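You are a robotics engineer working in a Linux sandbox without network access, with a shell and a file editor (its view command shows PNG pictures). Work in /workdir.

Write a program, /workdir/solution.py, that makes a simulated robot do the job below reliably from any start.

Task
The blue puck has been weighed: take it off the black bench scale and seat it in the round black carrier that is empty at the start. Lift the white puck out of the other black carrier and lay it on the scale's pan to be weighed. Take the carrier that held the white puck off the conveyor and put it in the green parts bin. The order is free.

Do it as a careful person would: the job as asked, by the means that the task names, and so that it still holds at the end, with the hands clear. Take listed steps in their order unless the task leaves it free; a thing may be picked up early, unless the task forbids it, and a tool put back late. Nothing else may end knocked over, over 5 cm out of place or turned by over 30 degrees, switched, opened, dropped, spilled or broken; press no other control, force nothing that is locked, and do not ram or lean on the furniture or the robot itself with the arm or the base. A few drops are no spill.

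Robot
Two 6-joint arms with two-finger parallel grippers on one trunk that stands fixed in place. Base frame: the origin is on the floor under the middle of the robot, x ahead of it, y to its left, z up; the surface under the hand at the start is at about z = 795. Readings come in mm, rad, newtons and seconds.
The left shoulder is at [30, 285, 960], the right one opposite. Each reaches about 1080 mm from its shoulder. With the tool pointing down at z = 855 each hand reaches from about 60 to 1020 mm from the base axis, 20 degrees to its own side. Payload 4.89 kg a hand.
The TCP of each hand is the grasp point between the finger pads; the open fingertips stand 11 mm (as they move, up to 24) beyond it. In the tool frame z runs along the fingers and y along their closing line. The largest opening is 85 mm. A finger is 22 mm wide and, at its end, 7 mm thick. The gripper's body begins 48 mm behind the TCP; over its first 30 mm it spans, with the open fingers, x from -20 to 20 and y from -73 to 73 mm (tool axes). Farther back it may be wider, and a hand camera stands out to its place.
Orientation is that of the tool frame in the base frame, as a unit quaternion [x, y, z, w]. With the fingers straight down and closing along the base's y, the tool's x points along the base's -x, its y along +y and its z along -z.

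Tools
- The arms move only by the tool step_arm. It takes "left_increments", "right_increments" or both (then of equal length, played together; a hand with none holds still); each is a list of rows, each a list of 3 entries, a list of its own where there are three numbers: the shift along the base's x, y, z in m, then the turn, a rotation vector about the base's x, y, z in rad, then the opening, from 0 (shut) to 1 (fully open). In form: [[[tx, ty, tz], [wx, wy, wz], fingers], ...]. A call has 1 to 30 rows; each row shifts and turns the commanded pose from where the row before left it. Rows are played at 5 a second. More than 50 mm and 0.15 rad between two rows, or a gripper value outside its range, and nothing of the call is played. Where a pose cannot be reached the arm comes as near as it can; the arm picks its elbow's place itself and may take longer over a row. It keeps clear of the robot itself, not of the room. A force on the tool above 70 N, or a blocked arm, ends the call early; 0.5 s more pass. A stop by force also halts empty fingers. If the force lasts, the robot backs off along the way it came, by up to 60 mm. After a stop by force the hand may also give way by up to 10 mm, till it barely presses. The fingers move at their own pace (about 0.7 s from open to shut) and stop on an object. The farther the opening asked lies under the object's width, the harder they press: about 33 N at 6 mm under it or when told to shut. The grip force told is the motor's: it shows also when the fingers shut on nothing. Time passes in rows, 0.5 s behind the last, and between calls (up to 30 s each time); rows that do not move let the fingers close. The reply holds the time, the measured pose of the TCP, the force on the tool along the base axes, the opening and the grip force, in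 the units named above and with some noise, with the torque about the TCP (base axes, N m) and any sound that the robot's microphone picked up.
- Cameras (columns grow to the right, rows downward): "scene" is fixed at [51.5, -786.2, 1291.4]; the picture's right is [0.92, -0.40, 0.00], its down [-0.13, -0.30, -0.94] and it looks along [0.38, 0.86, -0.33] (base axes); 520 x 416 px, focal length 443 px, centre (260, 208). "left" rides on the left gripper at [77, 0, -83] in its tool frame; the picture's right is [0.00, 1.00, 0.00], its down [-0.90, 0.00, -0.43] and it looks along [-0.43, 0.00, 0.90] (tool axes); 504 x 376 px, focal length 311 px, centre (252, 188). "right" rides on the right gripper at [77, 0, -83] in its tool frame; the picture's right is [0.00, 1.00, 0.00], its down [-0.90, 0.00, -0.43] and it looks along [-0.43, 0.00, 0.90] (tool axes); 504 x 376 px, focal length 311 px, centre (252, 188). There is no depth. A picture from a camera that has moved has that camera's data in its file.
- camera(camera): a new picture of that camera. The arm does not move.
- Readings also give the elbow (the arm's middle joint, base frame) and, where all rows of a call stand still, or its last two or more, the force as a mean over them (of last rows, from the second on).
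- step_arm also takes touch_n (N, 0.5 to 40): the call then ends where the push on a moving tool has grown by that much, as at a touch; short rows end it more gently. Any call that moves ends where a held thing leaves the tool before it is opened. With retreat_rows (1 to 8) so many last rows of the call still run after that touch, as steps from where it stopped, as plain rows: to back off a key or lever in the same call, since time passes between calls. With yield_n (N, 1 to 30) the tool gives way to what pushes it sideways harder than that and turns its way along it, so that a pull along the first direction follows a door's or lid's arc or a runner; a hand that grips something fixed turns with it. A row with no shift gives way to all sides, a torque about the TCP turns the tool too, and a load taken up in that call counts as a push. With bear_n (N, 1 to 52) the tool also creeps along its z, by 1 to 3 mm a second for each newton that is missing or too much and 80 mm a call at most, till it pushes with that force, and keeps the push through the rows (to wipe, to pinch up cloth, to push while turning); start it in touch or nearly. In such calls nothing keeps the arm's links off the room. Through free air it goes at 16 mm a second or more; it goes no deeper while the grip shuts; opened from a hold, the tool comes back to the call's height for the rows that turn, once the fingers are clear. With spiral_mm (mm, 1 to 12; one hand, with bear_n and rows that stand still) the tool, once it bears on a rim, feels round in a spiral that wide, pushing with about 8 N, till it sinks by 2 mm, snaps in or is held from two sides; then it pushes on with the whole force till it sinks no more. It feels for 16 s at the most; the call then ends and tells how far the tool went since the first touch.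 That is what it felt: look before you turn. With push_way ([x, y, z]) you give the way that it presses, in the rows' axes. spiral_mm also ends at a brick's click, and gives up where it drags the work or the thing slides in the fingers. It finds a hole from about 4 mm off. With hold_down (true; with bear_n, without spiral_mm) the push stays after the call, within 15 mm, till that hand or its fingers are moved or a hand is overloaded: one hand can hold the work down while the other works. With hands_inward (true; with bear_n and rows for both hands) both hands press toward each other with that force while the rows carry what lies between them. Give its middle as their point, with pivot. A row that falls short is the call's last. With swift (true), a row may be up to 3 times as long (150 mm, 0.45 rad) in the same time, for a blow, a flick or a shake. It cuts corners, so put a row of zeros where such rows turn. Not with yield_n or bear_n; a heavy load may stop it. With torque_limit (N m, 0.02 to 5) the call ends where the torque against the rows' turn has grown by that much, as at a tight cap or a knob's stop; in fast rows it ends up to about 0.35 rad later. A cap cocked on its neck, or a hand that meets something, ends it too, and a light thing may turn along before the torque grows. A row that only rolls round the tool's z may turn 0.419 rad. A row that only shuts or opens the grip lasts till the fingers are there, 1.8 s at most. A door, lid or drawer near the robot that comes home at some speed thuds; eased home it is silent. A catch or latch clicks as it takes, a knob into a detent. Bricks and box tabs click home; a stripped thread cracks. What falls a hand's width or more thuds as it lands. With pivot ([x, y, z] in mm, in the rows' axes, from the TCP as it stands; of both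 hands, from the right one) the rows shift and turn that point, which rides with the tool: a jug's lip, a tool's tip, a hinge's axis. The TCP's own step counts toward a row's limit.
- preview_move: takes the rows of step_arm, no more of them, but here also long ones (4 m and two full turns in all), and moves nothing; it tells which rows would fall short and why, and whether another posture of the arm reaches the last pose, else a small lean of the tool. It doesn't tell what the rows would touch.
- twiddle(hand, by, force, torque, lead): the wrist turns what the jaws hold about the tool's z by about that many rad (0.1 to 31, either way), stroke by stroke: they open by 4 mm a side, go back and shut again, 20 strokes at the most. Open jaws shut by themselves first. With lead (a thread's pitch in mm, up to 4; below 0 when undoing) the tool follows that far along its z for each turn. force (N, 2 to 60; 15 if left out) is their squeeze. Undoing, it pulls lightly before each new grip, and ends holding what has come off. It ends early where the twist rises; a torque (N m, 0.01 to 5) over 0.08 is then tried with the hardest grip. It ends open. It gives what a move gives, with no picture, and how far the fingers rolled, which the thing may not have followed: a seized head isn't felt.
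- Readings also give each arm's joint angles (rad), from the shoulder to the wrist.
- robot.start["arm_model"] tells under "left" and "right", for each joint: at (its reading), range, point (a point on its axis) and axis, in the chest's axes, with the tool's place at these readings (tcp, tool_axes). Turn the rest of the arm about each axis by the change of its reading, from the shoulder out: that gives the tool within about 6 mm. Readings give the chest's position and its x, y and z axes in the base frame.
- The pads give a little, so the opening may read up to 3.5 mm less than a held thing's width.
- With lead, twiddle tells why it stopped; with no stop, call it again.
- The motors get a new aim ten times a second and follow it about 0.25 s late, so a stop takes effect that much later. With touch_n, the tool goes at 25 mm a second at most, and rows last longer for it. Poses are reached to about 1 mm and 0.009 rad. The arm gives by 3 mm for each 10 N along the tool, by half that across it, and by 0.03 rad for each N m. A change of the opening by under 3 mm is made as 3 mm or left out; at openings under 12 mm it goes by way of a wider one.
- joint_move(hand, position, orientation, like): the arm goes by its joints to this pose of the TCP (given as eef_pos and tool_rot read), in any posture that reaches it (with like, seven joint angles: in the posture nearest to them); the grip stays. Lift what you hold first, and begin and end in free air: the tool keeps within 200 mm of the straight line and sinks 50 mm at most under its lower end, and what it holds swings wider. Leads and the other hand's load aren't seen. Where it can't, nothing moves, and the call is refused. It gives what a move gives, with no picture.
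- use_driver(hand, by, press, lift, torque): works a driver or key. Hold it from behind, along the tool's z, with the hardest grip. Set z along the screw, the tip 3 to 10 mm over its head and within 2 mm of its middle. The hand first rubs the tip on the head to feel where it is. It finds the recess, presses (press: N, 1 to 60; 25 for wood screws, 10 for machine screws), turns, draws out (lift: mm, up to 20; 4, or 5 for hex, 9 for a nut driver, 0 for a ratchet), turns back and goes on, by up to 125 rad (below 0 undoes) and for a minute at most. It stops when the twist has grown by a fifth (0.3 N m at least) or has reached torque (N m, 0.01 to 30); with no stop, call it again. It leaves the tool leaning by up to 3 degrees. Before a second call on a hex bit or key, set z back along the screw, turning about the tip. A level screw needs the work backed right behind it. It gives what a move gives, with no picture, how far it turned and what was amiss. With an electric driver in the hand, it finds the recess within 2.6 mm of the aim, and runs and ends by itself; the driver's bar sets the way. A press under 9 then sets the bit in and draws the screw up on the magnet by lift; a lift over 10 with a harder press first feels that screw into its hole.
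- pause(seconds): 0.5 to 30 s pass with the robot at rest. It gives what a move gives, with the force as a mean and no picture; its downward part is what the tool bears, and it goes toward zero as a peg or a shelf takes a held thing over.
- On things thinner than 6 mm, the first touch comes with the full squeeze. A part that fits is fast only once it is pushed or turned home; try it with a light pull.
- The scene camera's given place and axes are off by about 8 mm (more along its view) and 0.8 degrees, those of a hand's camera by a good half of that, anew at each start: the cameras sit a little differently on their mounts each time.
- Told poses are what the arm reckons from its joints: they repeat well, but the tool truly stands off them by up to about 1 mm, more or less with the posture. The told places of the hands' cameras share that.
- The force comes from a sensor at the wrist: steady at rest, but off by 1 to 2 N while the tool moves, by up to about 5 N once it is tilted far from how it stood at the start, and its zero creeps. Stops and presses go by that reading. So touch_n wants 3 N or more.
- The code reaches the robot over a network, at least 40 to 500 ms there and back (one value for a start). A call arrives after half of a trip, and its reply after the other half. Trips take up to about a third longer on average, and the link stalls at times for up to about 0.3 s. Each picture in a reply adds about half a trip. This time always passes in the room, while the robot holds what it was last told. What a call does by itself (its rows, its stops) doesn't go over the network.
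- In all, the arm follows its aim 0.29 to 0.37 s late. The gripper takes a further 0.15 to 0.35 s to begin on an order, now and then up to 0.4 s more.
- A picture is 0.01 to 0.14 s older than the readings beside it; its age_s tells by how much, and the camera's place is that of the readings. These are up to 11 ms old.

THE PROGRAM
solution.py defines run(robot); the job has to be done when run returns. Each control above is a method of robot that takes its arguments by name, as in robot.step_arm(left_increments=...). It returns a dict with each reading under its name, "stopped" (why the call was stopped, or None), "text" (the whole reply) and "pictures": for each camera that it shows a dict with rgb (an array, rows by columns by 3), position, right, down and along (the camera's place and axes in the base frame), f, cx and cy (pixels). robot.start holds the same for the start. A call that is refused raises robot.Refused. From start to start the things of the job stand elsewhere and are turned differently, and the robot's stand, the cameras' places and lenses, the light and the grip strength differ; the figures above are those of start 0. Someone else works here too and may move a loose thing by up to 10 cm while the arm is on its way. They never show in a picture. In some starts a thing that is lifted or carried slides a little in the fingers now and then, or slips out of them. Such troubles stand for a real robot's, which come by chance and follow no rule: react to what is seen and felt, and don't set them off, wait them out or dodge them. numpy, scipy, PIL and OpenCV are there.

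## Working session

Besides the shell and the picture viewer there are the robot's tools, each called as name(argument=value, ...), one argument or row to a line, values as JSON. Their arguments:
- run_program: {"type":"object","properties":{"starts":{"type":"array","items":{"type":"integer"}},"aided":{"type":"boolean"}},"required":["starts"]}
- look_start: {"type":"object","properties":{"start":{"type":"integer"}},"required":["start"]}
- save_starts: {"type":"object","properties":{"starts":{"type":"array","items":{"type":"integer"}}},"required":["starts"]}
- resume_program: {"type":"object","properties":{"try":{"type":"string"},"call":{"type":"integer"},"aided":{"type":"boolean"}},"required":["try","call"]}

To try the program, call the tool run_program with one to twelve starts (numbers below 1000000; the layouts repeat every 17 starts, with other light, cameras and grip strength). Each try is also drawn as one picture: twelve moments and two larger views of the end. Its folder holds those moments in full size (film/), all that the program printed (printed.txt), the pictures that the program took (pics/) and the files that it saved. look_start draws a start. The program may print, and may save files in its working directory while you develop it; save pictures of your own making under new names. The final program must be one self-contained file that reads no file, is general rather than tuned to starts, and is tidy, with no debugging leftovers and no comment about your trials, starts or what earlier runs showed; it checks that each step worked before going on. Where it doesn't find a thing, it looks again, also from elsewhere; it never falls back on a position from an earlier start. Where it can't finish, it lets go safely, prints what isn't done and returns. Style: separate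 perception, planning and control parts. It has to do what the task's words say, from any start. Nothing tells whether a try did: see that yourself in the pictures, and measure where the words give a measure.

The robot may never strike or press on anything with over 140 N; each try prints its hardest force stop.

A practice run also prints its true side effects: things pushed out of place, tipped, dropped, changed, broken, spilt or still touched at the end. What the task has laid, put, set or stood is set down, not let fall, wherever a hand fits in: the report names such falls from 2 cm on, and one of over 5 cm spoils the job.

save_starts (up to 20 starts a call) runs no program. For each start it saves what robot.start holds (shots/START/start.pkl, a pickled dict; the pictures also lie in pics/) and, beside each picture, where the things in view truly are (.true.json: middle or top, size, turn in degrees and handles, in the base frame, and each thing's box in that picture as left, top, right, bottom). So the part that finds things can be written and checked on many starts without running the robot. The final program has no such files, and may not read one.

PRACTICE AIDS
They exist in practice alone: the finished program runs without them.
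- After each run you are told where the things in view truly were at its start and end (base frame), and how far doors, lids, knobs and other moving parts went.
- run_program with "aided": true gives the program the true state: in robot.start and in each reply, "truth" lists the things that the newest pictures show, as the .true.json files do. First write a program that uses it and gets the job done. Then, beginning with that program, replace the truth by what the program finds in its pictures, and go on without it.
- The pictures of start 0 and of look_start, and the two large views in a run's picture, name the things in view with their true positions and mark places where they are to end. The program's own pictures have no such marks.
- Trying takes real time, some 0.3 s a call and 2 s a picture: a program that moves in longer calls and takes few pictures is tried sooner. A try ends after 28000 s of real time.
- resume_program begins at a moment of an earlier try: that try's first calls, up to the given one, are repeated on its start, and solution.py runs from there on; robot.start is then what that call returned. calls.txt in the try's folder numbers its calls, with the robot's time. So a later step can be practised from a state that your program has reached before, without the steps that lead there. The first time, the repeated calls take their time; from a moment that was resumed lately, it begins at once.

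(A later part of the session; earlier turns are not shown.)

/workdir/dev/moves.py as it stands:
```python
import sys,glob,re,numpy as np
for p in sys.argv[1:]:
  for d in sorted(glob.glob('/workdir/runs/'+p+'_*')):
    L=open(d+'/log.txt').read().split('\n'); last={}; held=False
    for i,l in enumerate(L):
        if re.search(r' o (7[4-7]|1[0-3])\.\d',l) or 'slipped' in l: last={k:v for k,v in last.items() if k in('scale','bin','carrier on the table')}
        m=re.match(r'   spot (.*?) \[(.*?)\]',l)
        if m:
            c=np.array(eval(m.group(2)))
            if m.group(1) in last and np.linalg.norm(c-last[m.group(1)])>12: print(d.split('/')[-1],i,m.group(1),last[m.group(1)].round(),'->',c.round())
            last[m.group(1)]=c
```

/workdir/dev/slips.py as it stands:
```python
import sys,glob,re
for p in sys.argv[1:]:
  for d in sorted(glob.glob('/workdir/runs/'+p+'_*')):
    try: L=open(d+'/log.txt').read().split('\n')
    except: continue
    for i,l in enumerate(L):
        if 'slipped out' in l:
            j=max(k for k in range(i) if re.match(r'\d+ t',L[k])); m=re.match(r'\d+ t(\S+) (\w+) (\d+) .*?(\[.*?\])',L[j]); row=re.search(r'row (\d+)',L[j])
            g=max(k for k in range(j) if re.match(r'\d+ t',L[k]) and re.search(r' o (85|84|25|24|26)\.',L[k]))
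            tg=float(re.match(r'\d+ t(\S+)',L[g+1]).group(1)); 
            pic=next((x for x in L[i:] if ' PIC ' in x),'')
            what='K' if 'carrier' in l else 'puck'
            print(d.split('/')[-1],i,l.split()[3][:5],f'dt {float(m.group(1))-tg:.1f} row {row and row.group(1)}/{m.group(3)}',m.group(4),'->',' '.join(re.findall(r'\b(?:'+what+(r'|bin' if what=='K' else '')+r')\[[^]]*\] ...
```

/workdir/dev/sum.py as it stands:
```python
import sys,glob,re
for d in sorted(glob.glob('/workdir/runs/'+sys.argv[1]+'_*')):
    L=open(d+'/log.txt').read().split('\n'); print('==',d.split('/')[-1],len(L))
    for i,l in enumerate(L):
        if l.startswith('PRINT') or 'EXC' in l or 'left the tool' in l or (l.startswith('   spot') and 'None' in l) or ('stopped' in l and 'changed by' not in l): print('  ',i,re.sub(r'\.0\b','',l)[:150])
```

run_program(
  starts=[24,25,26,27,28,29,30,31,32,33,34,35],
  aided=true,
)

```text
start 24: the program ran to its end; ended at 172 s after 124 calls; force stops 0; side effects: none; picture: runs/024_start24/film.png
truly, at the start (base frame, mm): puck middle [538.0, -35.0, 822.0], turned -90.0 degrees; carrier top [484.0, -203.0, 803.0], turned 0.0 degrees; puck middle [846.0, 214.0, 963.0], turned -90.0 degrees; bench scale pan top [538.0, -35.0, 813.0], turned -90.0 degrees; puck carrier middle [846.0, 214.0, 952.0], turned -90.0 degrees; good bin top [395.0, 380.0, 799.0], turned -2.0 degrees; parts bin middle [395.0, 380.0, 857.0], turned -2.0 degrees; bench scale tare button middle [434.0, -90.0, 814.0], slid to -0.0 (shut 0.0, open 2.0); puck carrier middle [484.0, -203.0, 801.0], turned 0.0 degrees; bench scale middle [520.0, -35.0, 804.0], turned -90.0 degrees
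truly, at the end (base frame, mm): puck middle [484.0, -204.0, 812.0], turned -90.0 degrees; carrier top [484.0, -203.0, 803.0], turned 0.0 degrees; puck middle [539.0, -34.0, 822.0], turned -90.0 degrees; bench scale pan top [538.0, -35.0, 813.0], turned -90.0 degrees; puck carrier middle [405.0, 381.0, 805.0], turned -151.0 degrees; good bin top [395.0, 380.0, 799.0], turned -2.0 degrees; start button middle [739.0, -255.0, 874.0], slid to -0.0 (shut 0.0, open 4.0); parts bin middle [395.0, 380.0, 857.0], turned -2.0 degrees; puck carrier middle [484.0, -203.0, 801.0], turned 0.0 degrees
truly, parts that move: bench scale tare button slides from 0 (shut) to 2 (open) mm: -0 at the start, -0 to -0 on the way, -0 at the end; stop button slides from 0 (shut) to 4 (open) mm: -0 at the start, -0 to -0 on the way, -0 at the end; reset button slides from 0 (shut) to 4 (open) mm: -0 at the start, -0 to -0 on the way, -0 at the end; start button slides from 0 (shut) to 4 (open) mm: -0 at the start, -0 to -0 on the way, -0 at the end; jog button slides from 0 (shut) to 4 (open) mm: -0 at the start, -0 to -0 on the way, -0 at the end; direction switch turns from -30 (shut) to 30 (open) degrees: -30 at the start, -30 to -30 on the way, -30 at the end; camera hold switch turns from -30 (shut) to 30 (open) degrees: -30 at the start, -30 to -30 on the way, -30 at the end; speed dial turns from -60 (shut) to 60 (open) degrees: 0 at the start, 0 to 0 on the way, 0 at the end
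All three steps are done.

start 25: the program ran to its end; ended at 186 s after 123 calls; force stops 0; side effects: none; picture: runs/024_start25/film.png
truly, at the start (base frame, mm): puck middle [538.0, -85.0, 822.0], turned -90.0 degrees; carrier top [576.0, -272.0, 803.0], turned -52.0 degrees; puck middle [846.0, 164.0, 963.0], turned -90.0 degrees; bench scale pan top [538.0, -85.0, 813.0], turned -90.0 degrees; puck carrier middle [846.0, 164.0, 952.0], turned -90.0 degrees; good bin top [470.0, 171.0, 799.0], turned 16.0 degrees; parts bin middle [470.0, 171.0, 857.0], turned 16.0 degrees; bench scale tare button middle [434.0, -140.0, 814.0], slid to -0.0 (shut 0.0, open 2.0); start button middle [739.0, -305.0, 874.0], slid to -0.0 (shut 0.0, open 4.0); puck carrier middle [576.0, -272.0, 801.0], turned -52.0 degrees; bench scale middle [520.0, -85.0, 804.0], turned -90.0 degrees; stop button middle [739.0, -367.0, 874.0], slid to -0.0 (shut 0.0, open 4.0); reset button middle [739.0, -429.0, 874.0], slid to -0.0 (shut 0.0, open 4.0)
truly, at the end (base frame, mm): puck middle [576.0, -272.0, 812.0], turned -90.0 degrees; carrier top [576.0, -272.0, 803.0], turned -52.0 degrees; puck middle [541.0, -87.0, 822.0], turned -93.0 degrees; bench scale pan top [538.0, -85.0, 813.0], turned -90.0 degrees; puck carrier middle [482.0, 157.0, 805.0], turned -16.0 degrees; good bin top [470.0, 171.0, 799.0], turned 16.0 degrees; parts bin middle [470.0, 171.0, 857.0], turned 16.0 degrees; stop button middle [739.0, -367.0, 874.0], slid to -0.0 (shut 0.0, open 4.0); reset button middle [739.0, -429.0, 874.0], slid to -0.0 (shut 0.0, open 4.0); start button middle [739.0, -305.0, 874.0], slid to -0.0 (shut 0.0, open 4.0); puck carrier middle [576.0,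 -272.0, 801.0], turned -52.0 degrees
truly, parts that move: bench scale tare button slides from 0 (shut) to 2 (open) mm: -0 at the start, -0 to -0 on the way, -0 at the end; start button slides from 0 (shut) to 4 (open) mm: -0 at the start, -0 to -0 on the way, -0 at the end; stop button slides from 0 (shut) to 4 (open) mm: -0 at the start, -0 to -0 on the way, -0 at the end; reset button slides from 0 (shut) to 4 (open) mm: -0 at the start, -0 to -0 on the way, -0 at the end; direction switch turns from -30 (shut) to 30 (open) degrees: -30 at the start, -30 to -30 on the way, -30 at the end; camera hold switch turns from -30 (shut) to 30 (open) degrees: -30 at the start, -30 to -30 on the way, -30 at the end; zero button slides from 0 (shut) to 4 (open) mm: -0 at the start, -0 to -0 on the way, -0 at the end; jog button slides from 0 (shut) to 4 (open) mm: -0 at the start, -0 to -0 on the way, -0 at the end
All three steps are done.

start 26: the program ran to its end; ended at 154 s after 124 calls; force stops 0; side effects: none; picture: runs/024_start26/film.png
truly, at the start (base frame, mm): puck middle [538.0, -135.0, 822.0], turned -90.0 degrees; carrier top [523.0, -397.0, 803.0], turned 95.0 degrees; puck middle [846.0, 114.0, 963.0], turned -90.0 degrees; bench scale pan top [538.0, -135.0, 813.0], turned -90.0 degrees; puck carrier middle [846.0, 114.0, 952.0], turned -90.0 degrees; good bin top [384.0, 289.0, 799.0], turned -122.0 degrees; parts bin middle [384.0, 289.0, 857.0], turned -122.0 degrees; bench scale tare button middle [434.0, -190.0, 814.0], slid to -0.0 (shut 0.0, open 2.0); bench scale middle [520.0, -135.0, 804.0], turned -90.0 degrees
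truly, at the end (base frame, mm): puck middle [523.0, -398.0, 812.0], turned -90.0 degrees; carrier top [523.0, -397.0, 803.0], turned 95.0 degrees; puck middle [535.0, -138.0, 822.0], turned -90.0 degrees; bench scale pan top [538.0, -135.0, 813.0], turned -90.0 degrees; puck carrier middle [372.0, 303.0, 805.0], turned -90.0 degrees; good bin top [384.0, 289.0, 799.0], turned -122.0 degrees; start button middle [739.0, -355.0, 874.0], slid to -0.0 (shut 0.0, open 4.0); puck carrier middle [523.0, -397.0, 801.0], turned 95.0 degrees; parts bin middle [384.0, 289.0, 857.0], turned -122.0 degrees
truly, parts that move: bench scale tare button slides from 0 (shut) to 2 (open) mm: -0 at the start, -0 to -0 on the way, -0 at the end; stop button slides from 0 (shut) to 4 (open) mm: -0 at the start, -0 to -0 on the way, -0 at the end; start button slides from 0 (shut) to 4 (open) mm: -0 at the start, -0 to -0 on the way, -0 at the end; read button slides from 0 (shut) to 4 (open) mm: -0 at the start, -0 to -0 on the way, -0 at the end; direction switch turns from -30 (shut) to 30 (open) degrees: -30 at the start, -30 to -30 on the way, -30 at the end; camera hold switch turns from -30 (shut) to 30 (open) degrees: -30 at the start, -30 to -30 on the way, -30 at the end; emergency stop knob slides from 0 (shut) to 8 (open) mm: 0 at the start, 0 to 0 on the way, 0 at the end; reset button slides from 0 (shut) to 4 (open) mm: -0 at the start, -0 to -0 on the way, -0 at the end
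All three steps are done.

start 27: the program ran to its end; ended at 202 s after 124 calls; force stops 0; side effects: none; picture: runs/024_start27/film.png
truly, at the start (base frame, mm): puck middle [538.0, -135.0, 822.0], turned -90.0 degrees; carrier top [458.0, -299.0, 803.0], turned -67.0 degrees; puck middle [846.0, 114.0, 963.0], turned -90.0 degrees; bench scale pan top [538.0, -135.0, 813.0], turned -90.0 degrees; puck carrier middle [846.0, 114.0, 952.0], turned -90.0 degrees; bench scale tare button middle [434.0, -190.0, 814.0], slid to -0.0 (shut 0.0, open 2.0); puck carrier middle [458.0, -299.0, 801.0], turned -67.0 degrees; parts bin middle [356.0, 312.0, 857.0], turned -134.0 degrees; bench scale middle [520.0, -135.0, 804.0], turned -90.0 degrees; start button middle [739.0, -355.0, 874.0], slid to -0.0 (shut 0.0, open 4.0); stop button middle [739.0, -417.0, 874.0], slid to -0.0 (shut 0.0, open 4.0)
truly, at the end (base frame, mm): puck middle [459.0, -299.0, 812.0], turned -90.0 degrees; carrier top [458.0, -299.0, 803.0], turned -67.0 degrees; puck middle [541.0, -136.0, 822.0], turned -90.0 degrees; bench scale pan top [538.0, -135.0, 813.0], turned -90.0 degrees; puck carrier middle [340.0, 338.0, 805.0], turned -102.0 degrees; good bin top [356.0, 312.0, 799.0], turned -134.0 degrees; start button middle [739.0, -355.0, 874.0], slid to -0.0 (shut 0.0, open 4.0); parts bin middle [356.0, 312.0, 857.0], turned -134.0 degrees; puck carrier middle [458.0, -299.0, 801.0], turned -67.0 degrees
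truly, parts that move: bench scale tare button slides from 0 (shut) to 2 (open) mm: -0 at the start, -0 to -0 on the way, -0 at the end; start button slides from 0 (shut) to 4 (open) mm: -0 at the start, -0 to -0 on the way, -0 at the end; stop button slides from 0 (shut) to 4 (open) mm: -0 at the start, -0 to -0 on the way, -0 at the end; read button slides from 0 (shut) to 4 (open) mm: -0 at the start, -0 to -0 on the way, -0 at the end; direction switch turns from -30 (shut) to 30 (open) degrees: -30 at the start, -30 to -30 on the way, -30 at the end; camera hold switch turns from -30 (shut) to 30 (open) degrees: -30 at the start, -30 to -30 on the way, -30 at the end; reset button slides from 0 (shut) to 4 (open) mm: -0 at the start, -0 to -0 on the way, -0 at the end
All three steps are done.

start 28: the program ran to its end; ended at 197 s after 140 calls; force stops 0; side effects: none; picture: runs/024_start28/film.png
truly, at the start (base frame, mm): puck middle [488.0, -135.0, 822.0], turned -90.0 degrees; carrier top [504.0, -310.0, 803.0], turned 121.0 degrees; puck middle [796.0, 114.0, 963.0], turned -90.0 degrees; bench scale pan top [488.0, -135.0, 813.0], turned -90.0 degrees; puck carrier middle [796.0, 114.0, 952.0], turned -90.0 degrees; good bin top [411.0, 295.0, 799.0], turned 46.0 degrees; parts bin middle [411.0, 295.0, 857.0], turned 46.0 degrees; start button middle [689.0, -355.0, 874.0], slid to -0.0 (shut 0.0, open 4.0); stop button middle [689.0, -417.0, 874.0], slid to -0.0 (shut 0.0, open 4.0); puck carrier middle [504.0, -310.0, 801.0], turned 121.0 degrees
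truly, at the end (base frame, mm): puck middle [504.0, -310.0, 812.0], turned -89.0 degrees; carrier top [504.0, -310.0, 803.0], turned 121.0 degrees; puck middle [486.0, -135.0, 822.0], turned -87.0 degrees; bench scale pan top [488.0, -135.0, 813.0], turned -90.0 degrees; puck carrier middle [413.0, 299.0, 805.0], turned -104.0 degrees; good bin top [411.0, 295.0, 799.0], turned 46.0 degrees; parts bin middle [411.0, 295.0, 857.0], turned 46.0 degrees; start button middle [689.0, -355.0, 874.0], slid to -0.0 (shut 0.0, open 4.0); puck carrier middle [504.0, -310.0, 801.0], turned 121.0 degrees
truly, parts that move: start button slides from 0 (shut) to 4 (open) mm: -0 at the start, -0 to -0 on the way, -0 at the end; stop button slides from 0 (shut) to 4 (open) mm: -0 at the start, -0 to -0 on the way, -0 at the end; bench scale tare button slides from 0 (shut) to 2 (open) mm: -0 at the start, -0 to -0 on the way, -0 at the end; jog button slides from 0 (shut) to 4 (open) mm: -0 at the start, -0 to -0 on the way, -0 at the end; read button slides from 0 (shut) to 4 (open) mm: -0 at the start, -0 to -0 on the way, -0 at the end; direction switch turns from -30 (shut) to 30 (open) degrees: -30 at the start, -30 to -30 on the way, -30 at the end; camera hold switch turns from -30 (shut) to 30 (open) degrees: -30 at the start, -30 to -30 on the way, -30 at the end; speed dial turns from -60 (shut) to 60 (open) degrees: 0 at the start, 0 to 0 on the way, 0 at the end
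Setback: the blue puck slipped out of the fingers.
All three steps are done.

start 29: the program ran to its end; ended at 168 s after 130 calls; force stops 0; side effects: none; picture: runs/024_start29/film.png
truly, at the start (base frame, mm): puck middle [588.0, -135.0, 822.0], turned -90.0 degrees; carrier top [504.0, -365.0, 803.0], turned -120.0 degrees; puck middle [896.0, 114.0, 963.0], turned -90.0 degrees; bench scale pan top [588.0, -135.0, 813.0], turned -90.0 degrees; puck carrier middle [896.0, 114.0, 952.0], turned -90.0 degrees; good bin top [428.0, 137.0, 799.0], turned -125.0 degrees; start button middle [789.0, -355.0, 874.0], slid to -0.0 (shut 0.0, open 4.0); stop button middle [789.0, -417.0, 874.0], slid to -0.0 (shut 0.0, open 4.0); bench scale tare button middle [484.0, -190.0, 814.0], slid to -0.0 (shut 0.0, open 2.0); puck carrier middle [504.0, -365.0, 801.0], turned -120.0 degrees; parts bin middle [428.0, 137.0, 857.0], turned -125.0 degrees; bench scale middle [570.0, -135.0, 804.0], turned -90.0 degrees; reset button middle [789.0, -479.0, 874.0], slid to -0.0 (shut 0.0, open 4.0); direction switch middle [890.0, -370.0, 881.0], turned to -30.0 degrees (shut -30.0, open 30.0); jog button middle [789.0, -541.0, 874.0], slid to -0.0 (shut 0.0, open 4.0); camera hold switch middle [890.0, -465.0, 881.0], turned to -30.0 degrees (shut -30.0, open 30.0)
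truly, at the end (base frame, mm): puck middle [503.0, -365.0, 812.0], turned -90.0 degrees; carrier top [504.0, -365.0, 803.0], turned -120.0 degrees; puck middle [586.0, -134.0, 822.0], turned -90.0 degrees; bench scale pan top [588.0, -135.0, 813.0], turned -90.0 degrees; puck carrier middle [411.0, 155.0, 805.0], turned 23.0 degrees; good bin top [428.0, 137.0, 799.0], turned -125.0 degrees; stop button middle [789.0, -417.0, 874.0], slid to -0.0 (shut 0.0, open 4.0); reset button middle [789.0, -479.0, 874.0], slid to -0.0 (shut 0.0, open 4.0); parts bin middle [428.0, 137.0, 857.0], turned -125.0 degrees; start button middle [789.0, -355.0, 874.0], slid to -0.0 (shut 0.0, open 4.0); puck carrier middle [504.0, -365.0, 801.0], turned -120.0 degrees
truly, parts that move: start button slides from 0 (shut) to 4 (open) mm: -0 at the start, -0 to -0 on the way, -0 at the end; stop button slides from 0 (shut) to 4 (open) mm: -0 at the start, -0 to -0 on the way, -0 at the end; bench scale tare button slides from 0 (shut) to 2 (open) mm: -0 at the start, -0 to -0 on the way, -0 at the end; reset button slides from 0 (shut) to 4 (open) mm: -0 at the start, -0 to -0 on the way, -0 at the end; direction switch turns from -30 (shut) to 30 (open) degrees: -30 at the start, -30 to -30 on the way, -30 at the end; jog button slides from 0 (shut) to 4 (open) mm: -0 at the start, -0 to -0 on the way, -0 at the end; camera hold switch turns from -30 (shut) to 30 (open) degrees: -30 at the start, -30 to -30 on the way, -30 at the end
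All three steps are done.

start 30: the program ran to its end; ended at 190 s after 147 calls; force stops 0; side effects: none; picture: runs/024_start30/film.png
truly, at the start (base frame, mm): puck middle [588.0, -35.0, 822.0], turned -90.0 degrees; carrier top [640.0, -208.0, 803.0], turned -153.0 degrees; puck middle [896.0, 214.0, 963.0], turned -90.0 degrees; bench scale pan top [588.0, -35.0, 813.0], turned -90.0 degrees; puck carrier middle [896.0, 214.0, 952.0], turned -90.0 degrees; good bin top [500.0, 422.0, 799.0], turned -72.0 degrees; parts bin middle [500.0, 422.0, 857.0], turned -72.0 degrees
truly, at the end (base frame, mm): puck middle [640.0, -208.0, 812.0], turned -90.0 degrees; carrier top [640.0, -208.0, 803.0], turned -153.0 degrees; puck middle [591.0, -39.0, 822.0], turned -90.0 degrees; bench scale pan top [588.0, -35.0, 813.0], turned -90.0 degrees; puck carrier middle [530.0, 429.0, 805.0], turned -96.0 degrees; good bin top [500.0, 422.0, 799.0], turned -72.0 degrees; stop button middle [789.0, -317.0, 874.0], slid to -0.0 (shut 0.0, open 4.0); reset button middle [789.0, -379.0, 874.0], slid to -0.0 (shut 0.0, open 4.0); parts bin middle [500.0, 422.0, 857.0], turned -72.0 degrees; start button middle [789.0, -255.0, 874.0], slid to -0.0 (shut 0.0, open 4.0); puck carrier middle [640.0, -208.0, 801.0], turned -153.0 degrees
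truly, parts that move: bench scale tare button slides from 0 (shut) to 2 (open) mm: -0 at the start, -0 to -0 on the way, -0 at the end; stop button slides from 0 (shut) to 4 (open) mm: -0 at the start, -0 to -0 on the way, -0 at the end; reset button slides from 0 (shut) to 4 (open) mm: -0 at the start, -0 to -0 on the way, -0 at the end; start button slides from 0 (shut) to 4 (open) mm: -0 at the start, -0 to -0 on the way, -0 at the end; jog button slides from 0 (shut) to 4 (open) mm: -0 at the start, -0 to -0 on the way, -0 at the end; direction switch turns from -30 (shut) to 30 (open) degrees: -30 at the start, -30 to -30 on the way, -30 at the end
Setback: the conveyor's carrier slipped out of the fingers.
All three steps are done.

start 31: the program ran to its end; ended at 176 s after 129 calls; force stops 0; side effects: none; picture: runs/024_start31/film.png
truly, at the start (base frame, mm): puck middle [588.0, -85.0, 822.0], turned -90.0 degrees; carrier top [605.0, -278.0, 803.0], turned 99.0 degrees; puck middle [896.0, 164.0, 963.0], turned -90.0 degrees; bench scale pan top [588.0, -85.0, 813.0], turned -90.0 degrees; puck carrier middle [896.0, 164.0, 952.0], turned -90.0 degrees; good bin top [537.0, 370.0, 799.0], turned 21.0 degrees; bench scale tare button middle [484.0, -140.0, 814.0], slid to -0.0 (shut 0.0, open 2.0); puck carrier middle [605.0, -278.0, 801.0], turned 99.0 degrees; bench scale middle [570.0, -85.0, 804.0], turned -90.0 degrees
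truly, at the end (base frame, mm): puck middle [605.0, -278.0, 812.0], turned -90.0 degrees; carrier top [605.0, -278.0, 803.0], turned 99.0 degrees; puck middle [585.0, -86.0, 822.0], turned -90.0 degrees; bench scale pan top [588.0, -85.0, 813.0], turned -90.0 degrees; puck carrier middle [554.0, 346.0, 805.0], turned -127.0 degrees; good bin top [537.0, 370.0, 799.0], turned 21.0 degrees; stop button middle [789.0, -367.0, 874.0], slid to -0.0 (shut 0.0, open 4.0); start button middle [789.0, -305.0, 874.0], slid to -0.0 (shut 0.0, open 4.0); parts bin middle [537.0, 370.0, 857.0], turned 21.0 degrees; jog button middle [789.0, -491.0, 874.0], slid to -0.0 (shut 0.0, open 4.0); puck carrier middle [605.0, -278.0, 801.0], turned 99.0 degrees
truly, parts that move: bench scale tare button slides from 0 (shut) to 2 (open) mm: -0 at the start, -0 to -0 on the way, -0 at the end; stop button slides from 0 (shut) to 4 (open) mm: -0 at the start, -0 to -0 on the way, -0 at the end; reset button slides from 0 (shut) to 4 (open) mm: -0 at the start, -0 to -0 on the way, -0 at the end; start button slides from 0 (shut) to 4 (open) mm: -0 at the start, -0 to -0 on the way, -0 at the end; jog button slides from 0 (shut) to 4 (open) mm: -0 at the start, -0 to -0 on the way, -0 at the end; direction switch turns from -30 (shut) to 30 (open) degrees: -30 at the start, -30 to -30 on the way, -30 at the end; camera hold switch turns from -30 (shut) to 30 (open) degrees: -30 at the start, -30 to -30 on the way, -30 at the end; speed dial turns from -60 (shut) to 60 (open) degrees: 0 at the start, 0 to 0 on the way, 0 at the end
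All three steps are done.

start 32: the program ran to its end; ended at 206 s after 130 calls; force stops 0; side effects: none; picture: runs/024_start32/film.png
truly, at the start (base frame, mm): puck middle [588.0, -135.0, 822.0], turned -90.0 degrees; carrier top [370.0, -190.0, 803.0], turned -78.0 degrees; puck middle [896.0, 114.0, 963.0], turned -90.0 degrees; bench scale pan top [588.0, -135.0, 813.0], turned -90.0 degrees; puck carrier middle [896.0, 114.0, 952.0], turned -90.0 degrees; good bin top [414.0, 150.0, 799.0], turned 107.0 degrees; parts bin middle [414.0, 150.0, 857.0], turned 107.0 degrees; bench scale tare button middle [484.0, -190.0, 814.0], slid to -0.0 (shut 0.0, open 2.0); puck carrier middle [370.0, -190.0, 801.0], turned -78.0 degrees; bench scale middle [570.0, -135.0, 804.0], turned -90.0 degrees
truly, at the end (base frame, mm): puck middle [369.0, -190.0, 812.0], turned -90.0 degrees; carrier top [370.0, -190.0, 803.0], turned -78.0 degrees; puck middle [584.0, -133.0, 822.0], turned -93.0 degrees; bench scale pan top [588.0, -135.0, 813.0], turned -90.0 degrees; puck carrier middle [415.0, 143.0, 805.0], turned -105.0 degrees; good bin top [414.0, 150.0, 799.0], turned 107.0 degrees; parts bin middle [414.0, 150.0, 857.0], turned 107.0 degrees; start button middle [789.0, -355.0, 874.0], slid to -0.0 (shut 0.0, open 4.0)
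truly, parts that move: bench scale tare button slides from 0 (shut) to 2 (open) mm: -0 at the start, -0 to -0 on the way, -0 at the end; stop button slides from 0 (shut) to 4 (open) mm: -0 at the start, -0 to -0 on the way, -0 at the end; reset button slides from 0 (shut) to 4 (open) mm: -0 at the start, -0 to -0 on the way, -0 at the end; start button slides from 0 (shut) to 4 (open) mm: -0 at the start, -0 to -0 on the way, -0 at the end
All three steps are done.

start 33: the program ran to its end; ended at 164 s after 130 calls; force stops 0; side effects: none; picture: runs/024_start33/film.png
truly, at the start (base frame, mm): puck middle [488.0, -135.0, 822.0], turned -90.0 degrees; carrier top [423.0, -389.0, 803.0], turned 54.0 degrees; puck middle [796.0, 114.0, 963.0], turned -90.0 degrees; bench scale pan top [488.0, -135.0, 813.0], turned -90.0 degrees; puck carrier middle [796.0, 114.0, 952.0], turned -90.0 degrees; start button middle [689.0, -355.0, 874.0], slid to -0.0 (shut 0.0, open 4.0); parts bin middle [304.0, 110.0, 857.0], turned -143.0 degrees; bench scale tare button middle [384.0, -190.0, 814.0], slid to -0.0 (shut 0.0, open 2.0); stop button middle [689.0, -417.0, 874.0], slid to -0.0 (shut 0.0, open 4.0); bench scale middle [470.0, -135.0, 804.0], turned -90.0 degrees; puck carrier middle [423.0, -389.0, 801.0], turned 54.0 degrees; reset button middle [689.0, -479.0, 874.0], slid to -0.0 (shut 0.0, open 4.0); direction switch middle [790.0, -370.0, 881.0], turned to -30.0 degrees (shut -30.0, open 30.0)
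truly, at the end (base frame, mm): puck middle [423.0, -389.0, 812.0], turned -92.0 degrees; carrier top [423.0, -389.0, 803.0], turned 54.0 degrees; puck middle [492.0, -133.0, 822.0], turned -90.0 degrees; bench scale pan top [488.0, -135.0, 813.0], turned -90.0 degrees; puck carrier middle [326.0, 90.0, 805.0], turned -112.0 degrees; good bin top [304.0, 110.0, 799.0], turned -143.0 degrees; stop button middle [689.0, -417.0, 874.0], slid to -0.0 (shut 0.0, open 4.0); reset button middle [689.0, -479.0, 874.0], slid to -0.0 (shut 0.0, open 4.0); parts bin middle [304.0, 110.0, 857.0], turned -143.0 degrees; start button middle [689.0, -355.0, 874.0], slid to -0.0 (shut 0.0, open 4.0); puck carrier middle [423.0, -389.0, 801.0], turned 54.0 degrees; jog button middle [689.0, -541.0, 874.0], slid to -0.0 (shut 0.0, open 4.0); read button middle [689.0, -603.0, 874.0], slid to -0.0 (shut 0.0, open 4.0)
truly, parts that move: start button slides from 0 (shut) to 4 (open) mm: -0 at the start, -0 to -0 on the way, -0 at the end; bench scale tare button slides from 0 (shut) to 2 (open) mm: -0 at the start, -0 to -0 on the way, -0 at the end; stop button slides from 0 (shut) to 4 (open) mm: -0 at the start, -0 to -0 on the way, -0 at the end; reset button slides from 0 (shut) to 4 (open) mm: -0 at the start, -0 to -0 on the way, -0 at the end; direction switch turns from -30 (shut) to 30 (open) degrees: -30 at the start, -30 to -30 on the way, -30 at the end; jog button slides from 0 (shut) to 4 (open) mm: -0 at the start, -0 to -0 on the way, -0 at the end; read button slides from 0 (shut) to 4 (open) mm: -0 at the start, -0 to -0 on the way, -0 at the end; camera hold switch turns from -30 (shut) to 30 (open) degrees: -30 at the start, -30 to -30 on the way, -30 at the end
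All three steps are done.

start 34: the program ran to its end; ended at 180 s after 127 calls; force stops 0; side effects: none; picture: runs/024_start34/film.png
truly, at the start (base frame, mm): puck middle [488.0, -135.0, 822.0], turned -90.0 degrees; carrier top [266.0, -159.0, 803.0], turned 57.0 degrees; puck middle [796.0, 114.0, 963.0], turned -90.0 degrees; bench scale pan top [488.0, -135.0, 813.0], turned -90.0 degrees; puck carrier middle [796.0, 114.0, 952.0], turned -90.0 degrees; parts bin middle [332.0, 181.0, 857.0], turned -175.0 degrees; start button middle [689.0, -355.0, 874.0], slid to -0.0 (shut 0.0, open 4.0); stop button middle [689.0, -417.0, 874.0], slid to -0.0 (shut 0.0, open 4.0)
truly, at the end (base frame, mm): puck middle [265.0, -159.0, 812.0], turned -90.0 degrees; carrier top [266.0, -159.0, 803.0], turned 57.0 degrees; puck middle [486.0, -140.0, 822.0], turned -90.0 degrees; bench scale pan top [488.0, -135.0, 813.0], turned -90.0 degrees; puck carrier middle [337.0, 211.0, 805.0], turned -26.0 degrees; good bin top [332.0, 181.0, 799.0], turned -175.0 degrees; parts bin middle [332.0, 181.0, 857.0], turned -175.0 degrees; start button middle [689.0, -355.0, 874.0], slid to -0.0 (shut 0.0, open 4.0)
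truly, parts that move: start button slides from 0 (shut) to 4 (open) mm: -0 at the start, -0 to -0 on the way, -0 at the end; stop button slides from 0 (shut) to 4 (open) mm: -0 at the start, -0 to -0 on the way, -0 at the end; bench scale tare button slides from 0 (shut) to 2 (open) mm: -0 at the start, -0 to -0 on the way, -0 at the end; jog button slides from 0 (shut) to 4 (open) mm: -0 at the start, -0 to -0 on the way, -0 at the end; read button slides from 0 (shut) to 4 (open) mm: -0 at the start, -0 to -0 on the way, -0 at the end; reset button slides from 0 (shut) to 4 (open) mm: -0 at the start, -0 to -0 on the way, -0 at the end
All three steps are done.

start 35: the program ran to its end; ended at 189 s after 124 calls; force stops 0; side effects: none; picture: runs/024_start35/film.png
truly, at the start (base frame, mm): puck middle [538.0, -35.0, 822.0], turned -90.0 degrees; carrier top [451.0, -211.0, 803.0], turned -15.0 degrees; puck middle [846.0, 214.0, 963.0], turned -90.0 degrees; bench scale pan top [538.0, -35.0, 813.0], turned -90.0 degrees; puck carrier middle [846.0, 214.0, 952.0], turned -90.0 degrees; good bin top [486.0, 321.0, 799.0], turned -37.0 degrees; bench scale tare button middle [434.0, -90.0, 814.0], slid to -0.0 (shut 0.0, open 2.0); puck carrier middle [451.0, -211.0, 801.0], turned -15.0 degrees; bench scale middle [520.0, -35.0, 804.0], turned -90.0 degrees; parts bin middle [486.0, 321.0, 857.0], turned -37.0 degrees; start button middle [739.0, -255.0, 874.0], slid to -0.0 (shut 0.0, open 4.0)
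truly, at the end (base frame, mm): puck middle [451.0, -211.0, 812.0], turned -90.0 degrees; carrier top [451.0, -211.0, 803.0], turned -15.0 degrees; puck middle [540.0, -34.0, 822.0], turned -90.0 degrees; bench scale pan top [538.0, -35.0, 813.0], turned -90.0 degrees; puck carrier middle [492.0, 318.0, 805.0], turned 174.0 degrees; good bin top [486.0, 321.0, 799.0], turned -37.0 degrees; parts bin middle [486.0, 321.0, 857.0], turned -37.0 degrees; stop button middle [739.0, -317.0, 874.0], slid to -0.0 (shut 0.0, open 4.0); start button middle [739.0, -255.0, 874.0], slid to -0.0 (shut 0.0, open 4.0); puck carrier middle [451.0, -211.0, 801.0], turned -15.0 degrees
truly, parts that move: bench scale tare button slides from 0 (shut) to 2 (open) mm: -0 at the start, -0 to -0 on the way, -0 at the end; start button slides from 0 (shut) to 4 (open) mm: -0 at the start, -0 to -0 on the way, -0 at the end; stop button slides from 0 (shut) to 4 (open) mm: -0 at the start, -0 to -0 on the way, -0 at the end; reset button slides from 0 (shut) to 4 (open) mm: -0 at the start, -0 to -0 on the way, -0 at the end; direction switch turns from -30 (shut) to 30 (open) degrees: -30 at the start, -30 to -30 on the way, -30 at the end; camera hold switch turns from -30 (shut) to 30 (open) degrees: -30 at the start, -30 to -30 on the way, -30 at the end
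All three steps are done.
```

```bash
cd /workdir; python3 dev/slips.py 024; python3 dev/moves.py 024; python3 dev/sum.py 024 | grep -v "All three\|slipped\|left the tool\|=="
```

```text
024_start28 34 blue dt 1.6 row 2/2 [487.6, -134.5, 853.3] -> puck[488,-134,822] puck[796,114,963]
024_start30 86 conve dt 5.3 row 4/19 [804.6, 241.5, 1002.8] -> K[878,218,952] K[640,-208,801]
024_start30 11 bin [519. 428. 795.] -> [501. 423. 795.]
024_start30 97 conveyor's carrier [880. 218. 950.] -> [906. 228. 952.]
024_start30 100 conveyor's carrier [906. 228. 952.] -> [928. 236. 951.]
024_start33 29 blue puck [ 490. -135.  820.] -> [ 421. -120.  821.]
024_start33 68 scale [ 474. -133.  795.] -> [ 465. -124.  795.]
024_start33 78 scale [ 465. -124.  795.] -> [ 469. -135.  795.]
024_start34 80 conveyor's carrier [796. 114. 951.] -> [837. 153. 952.]
```

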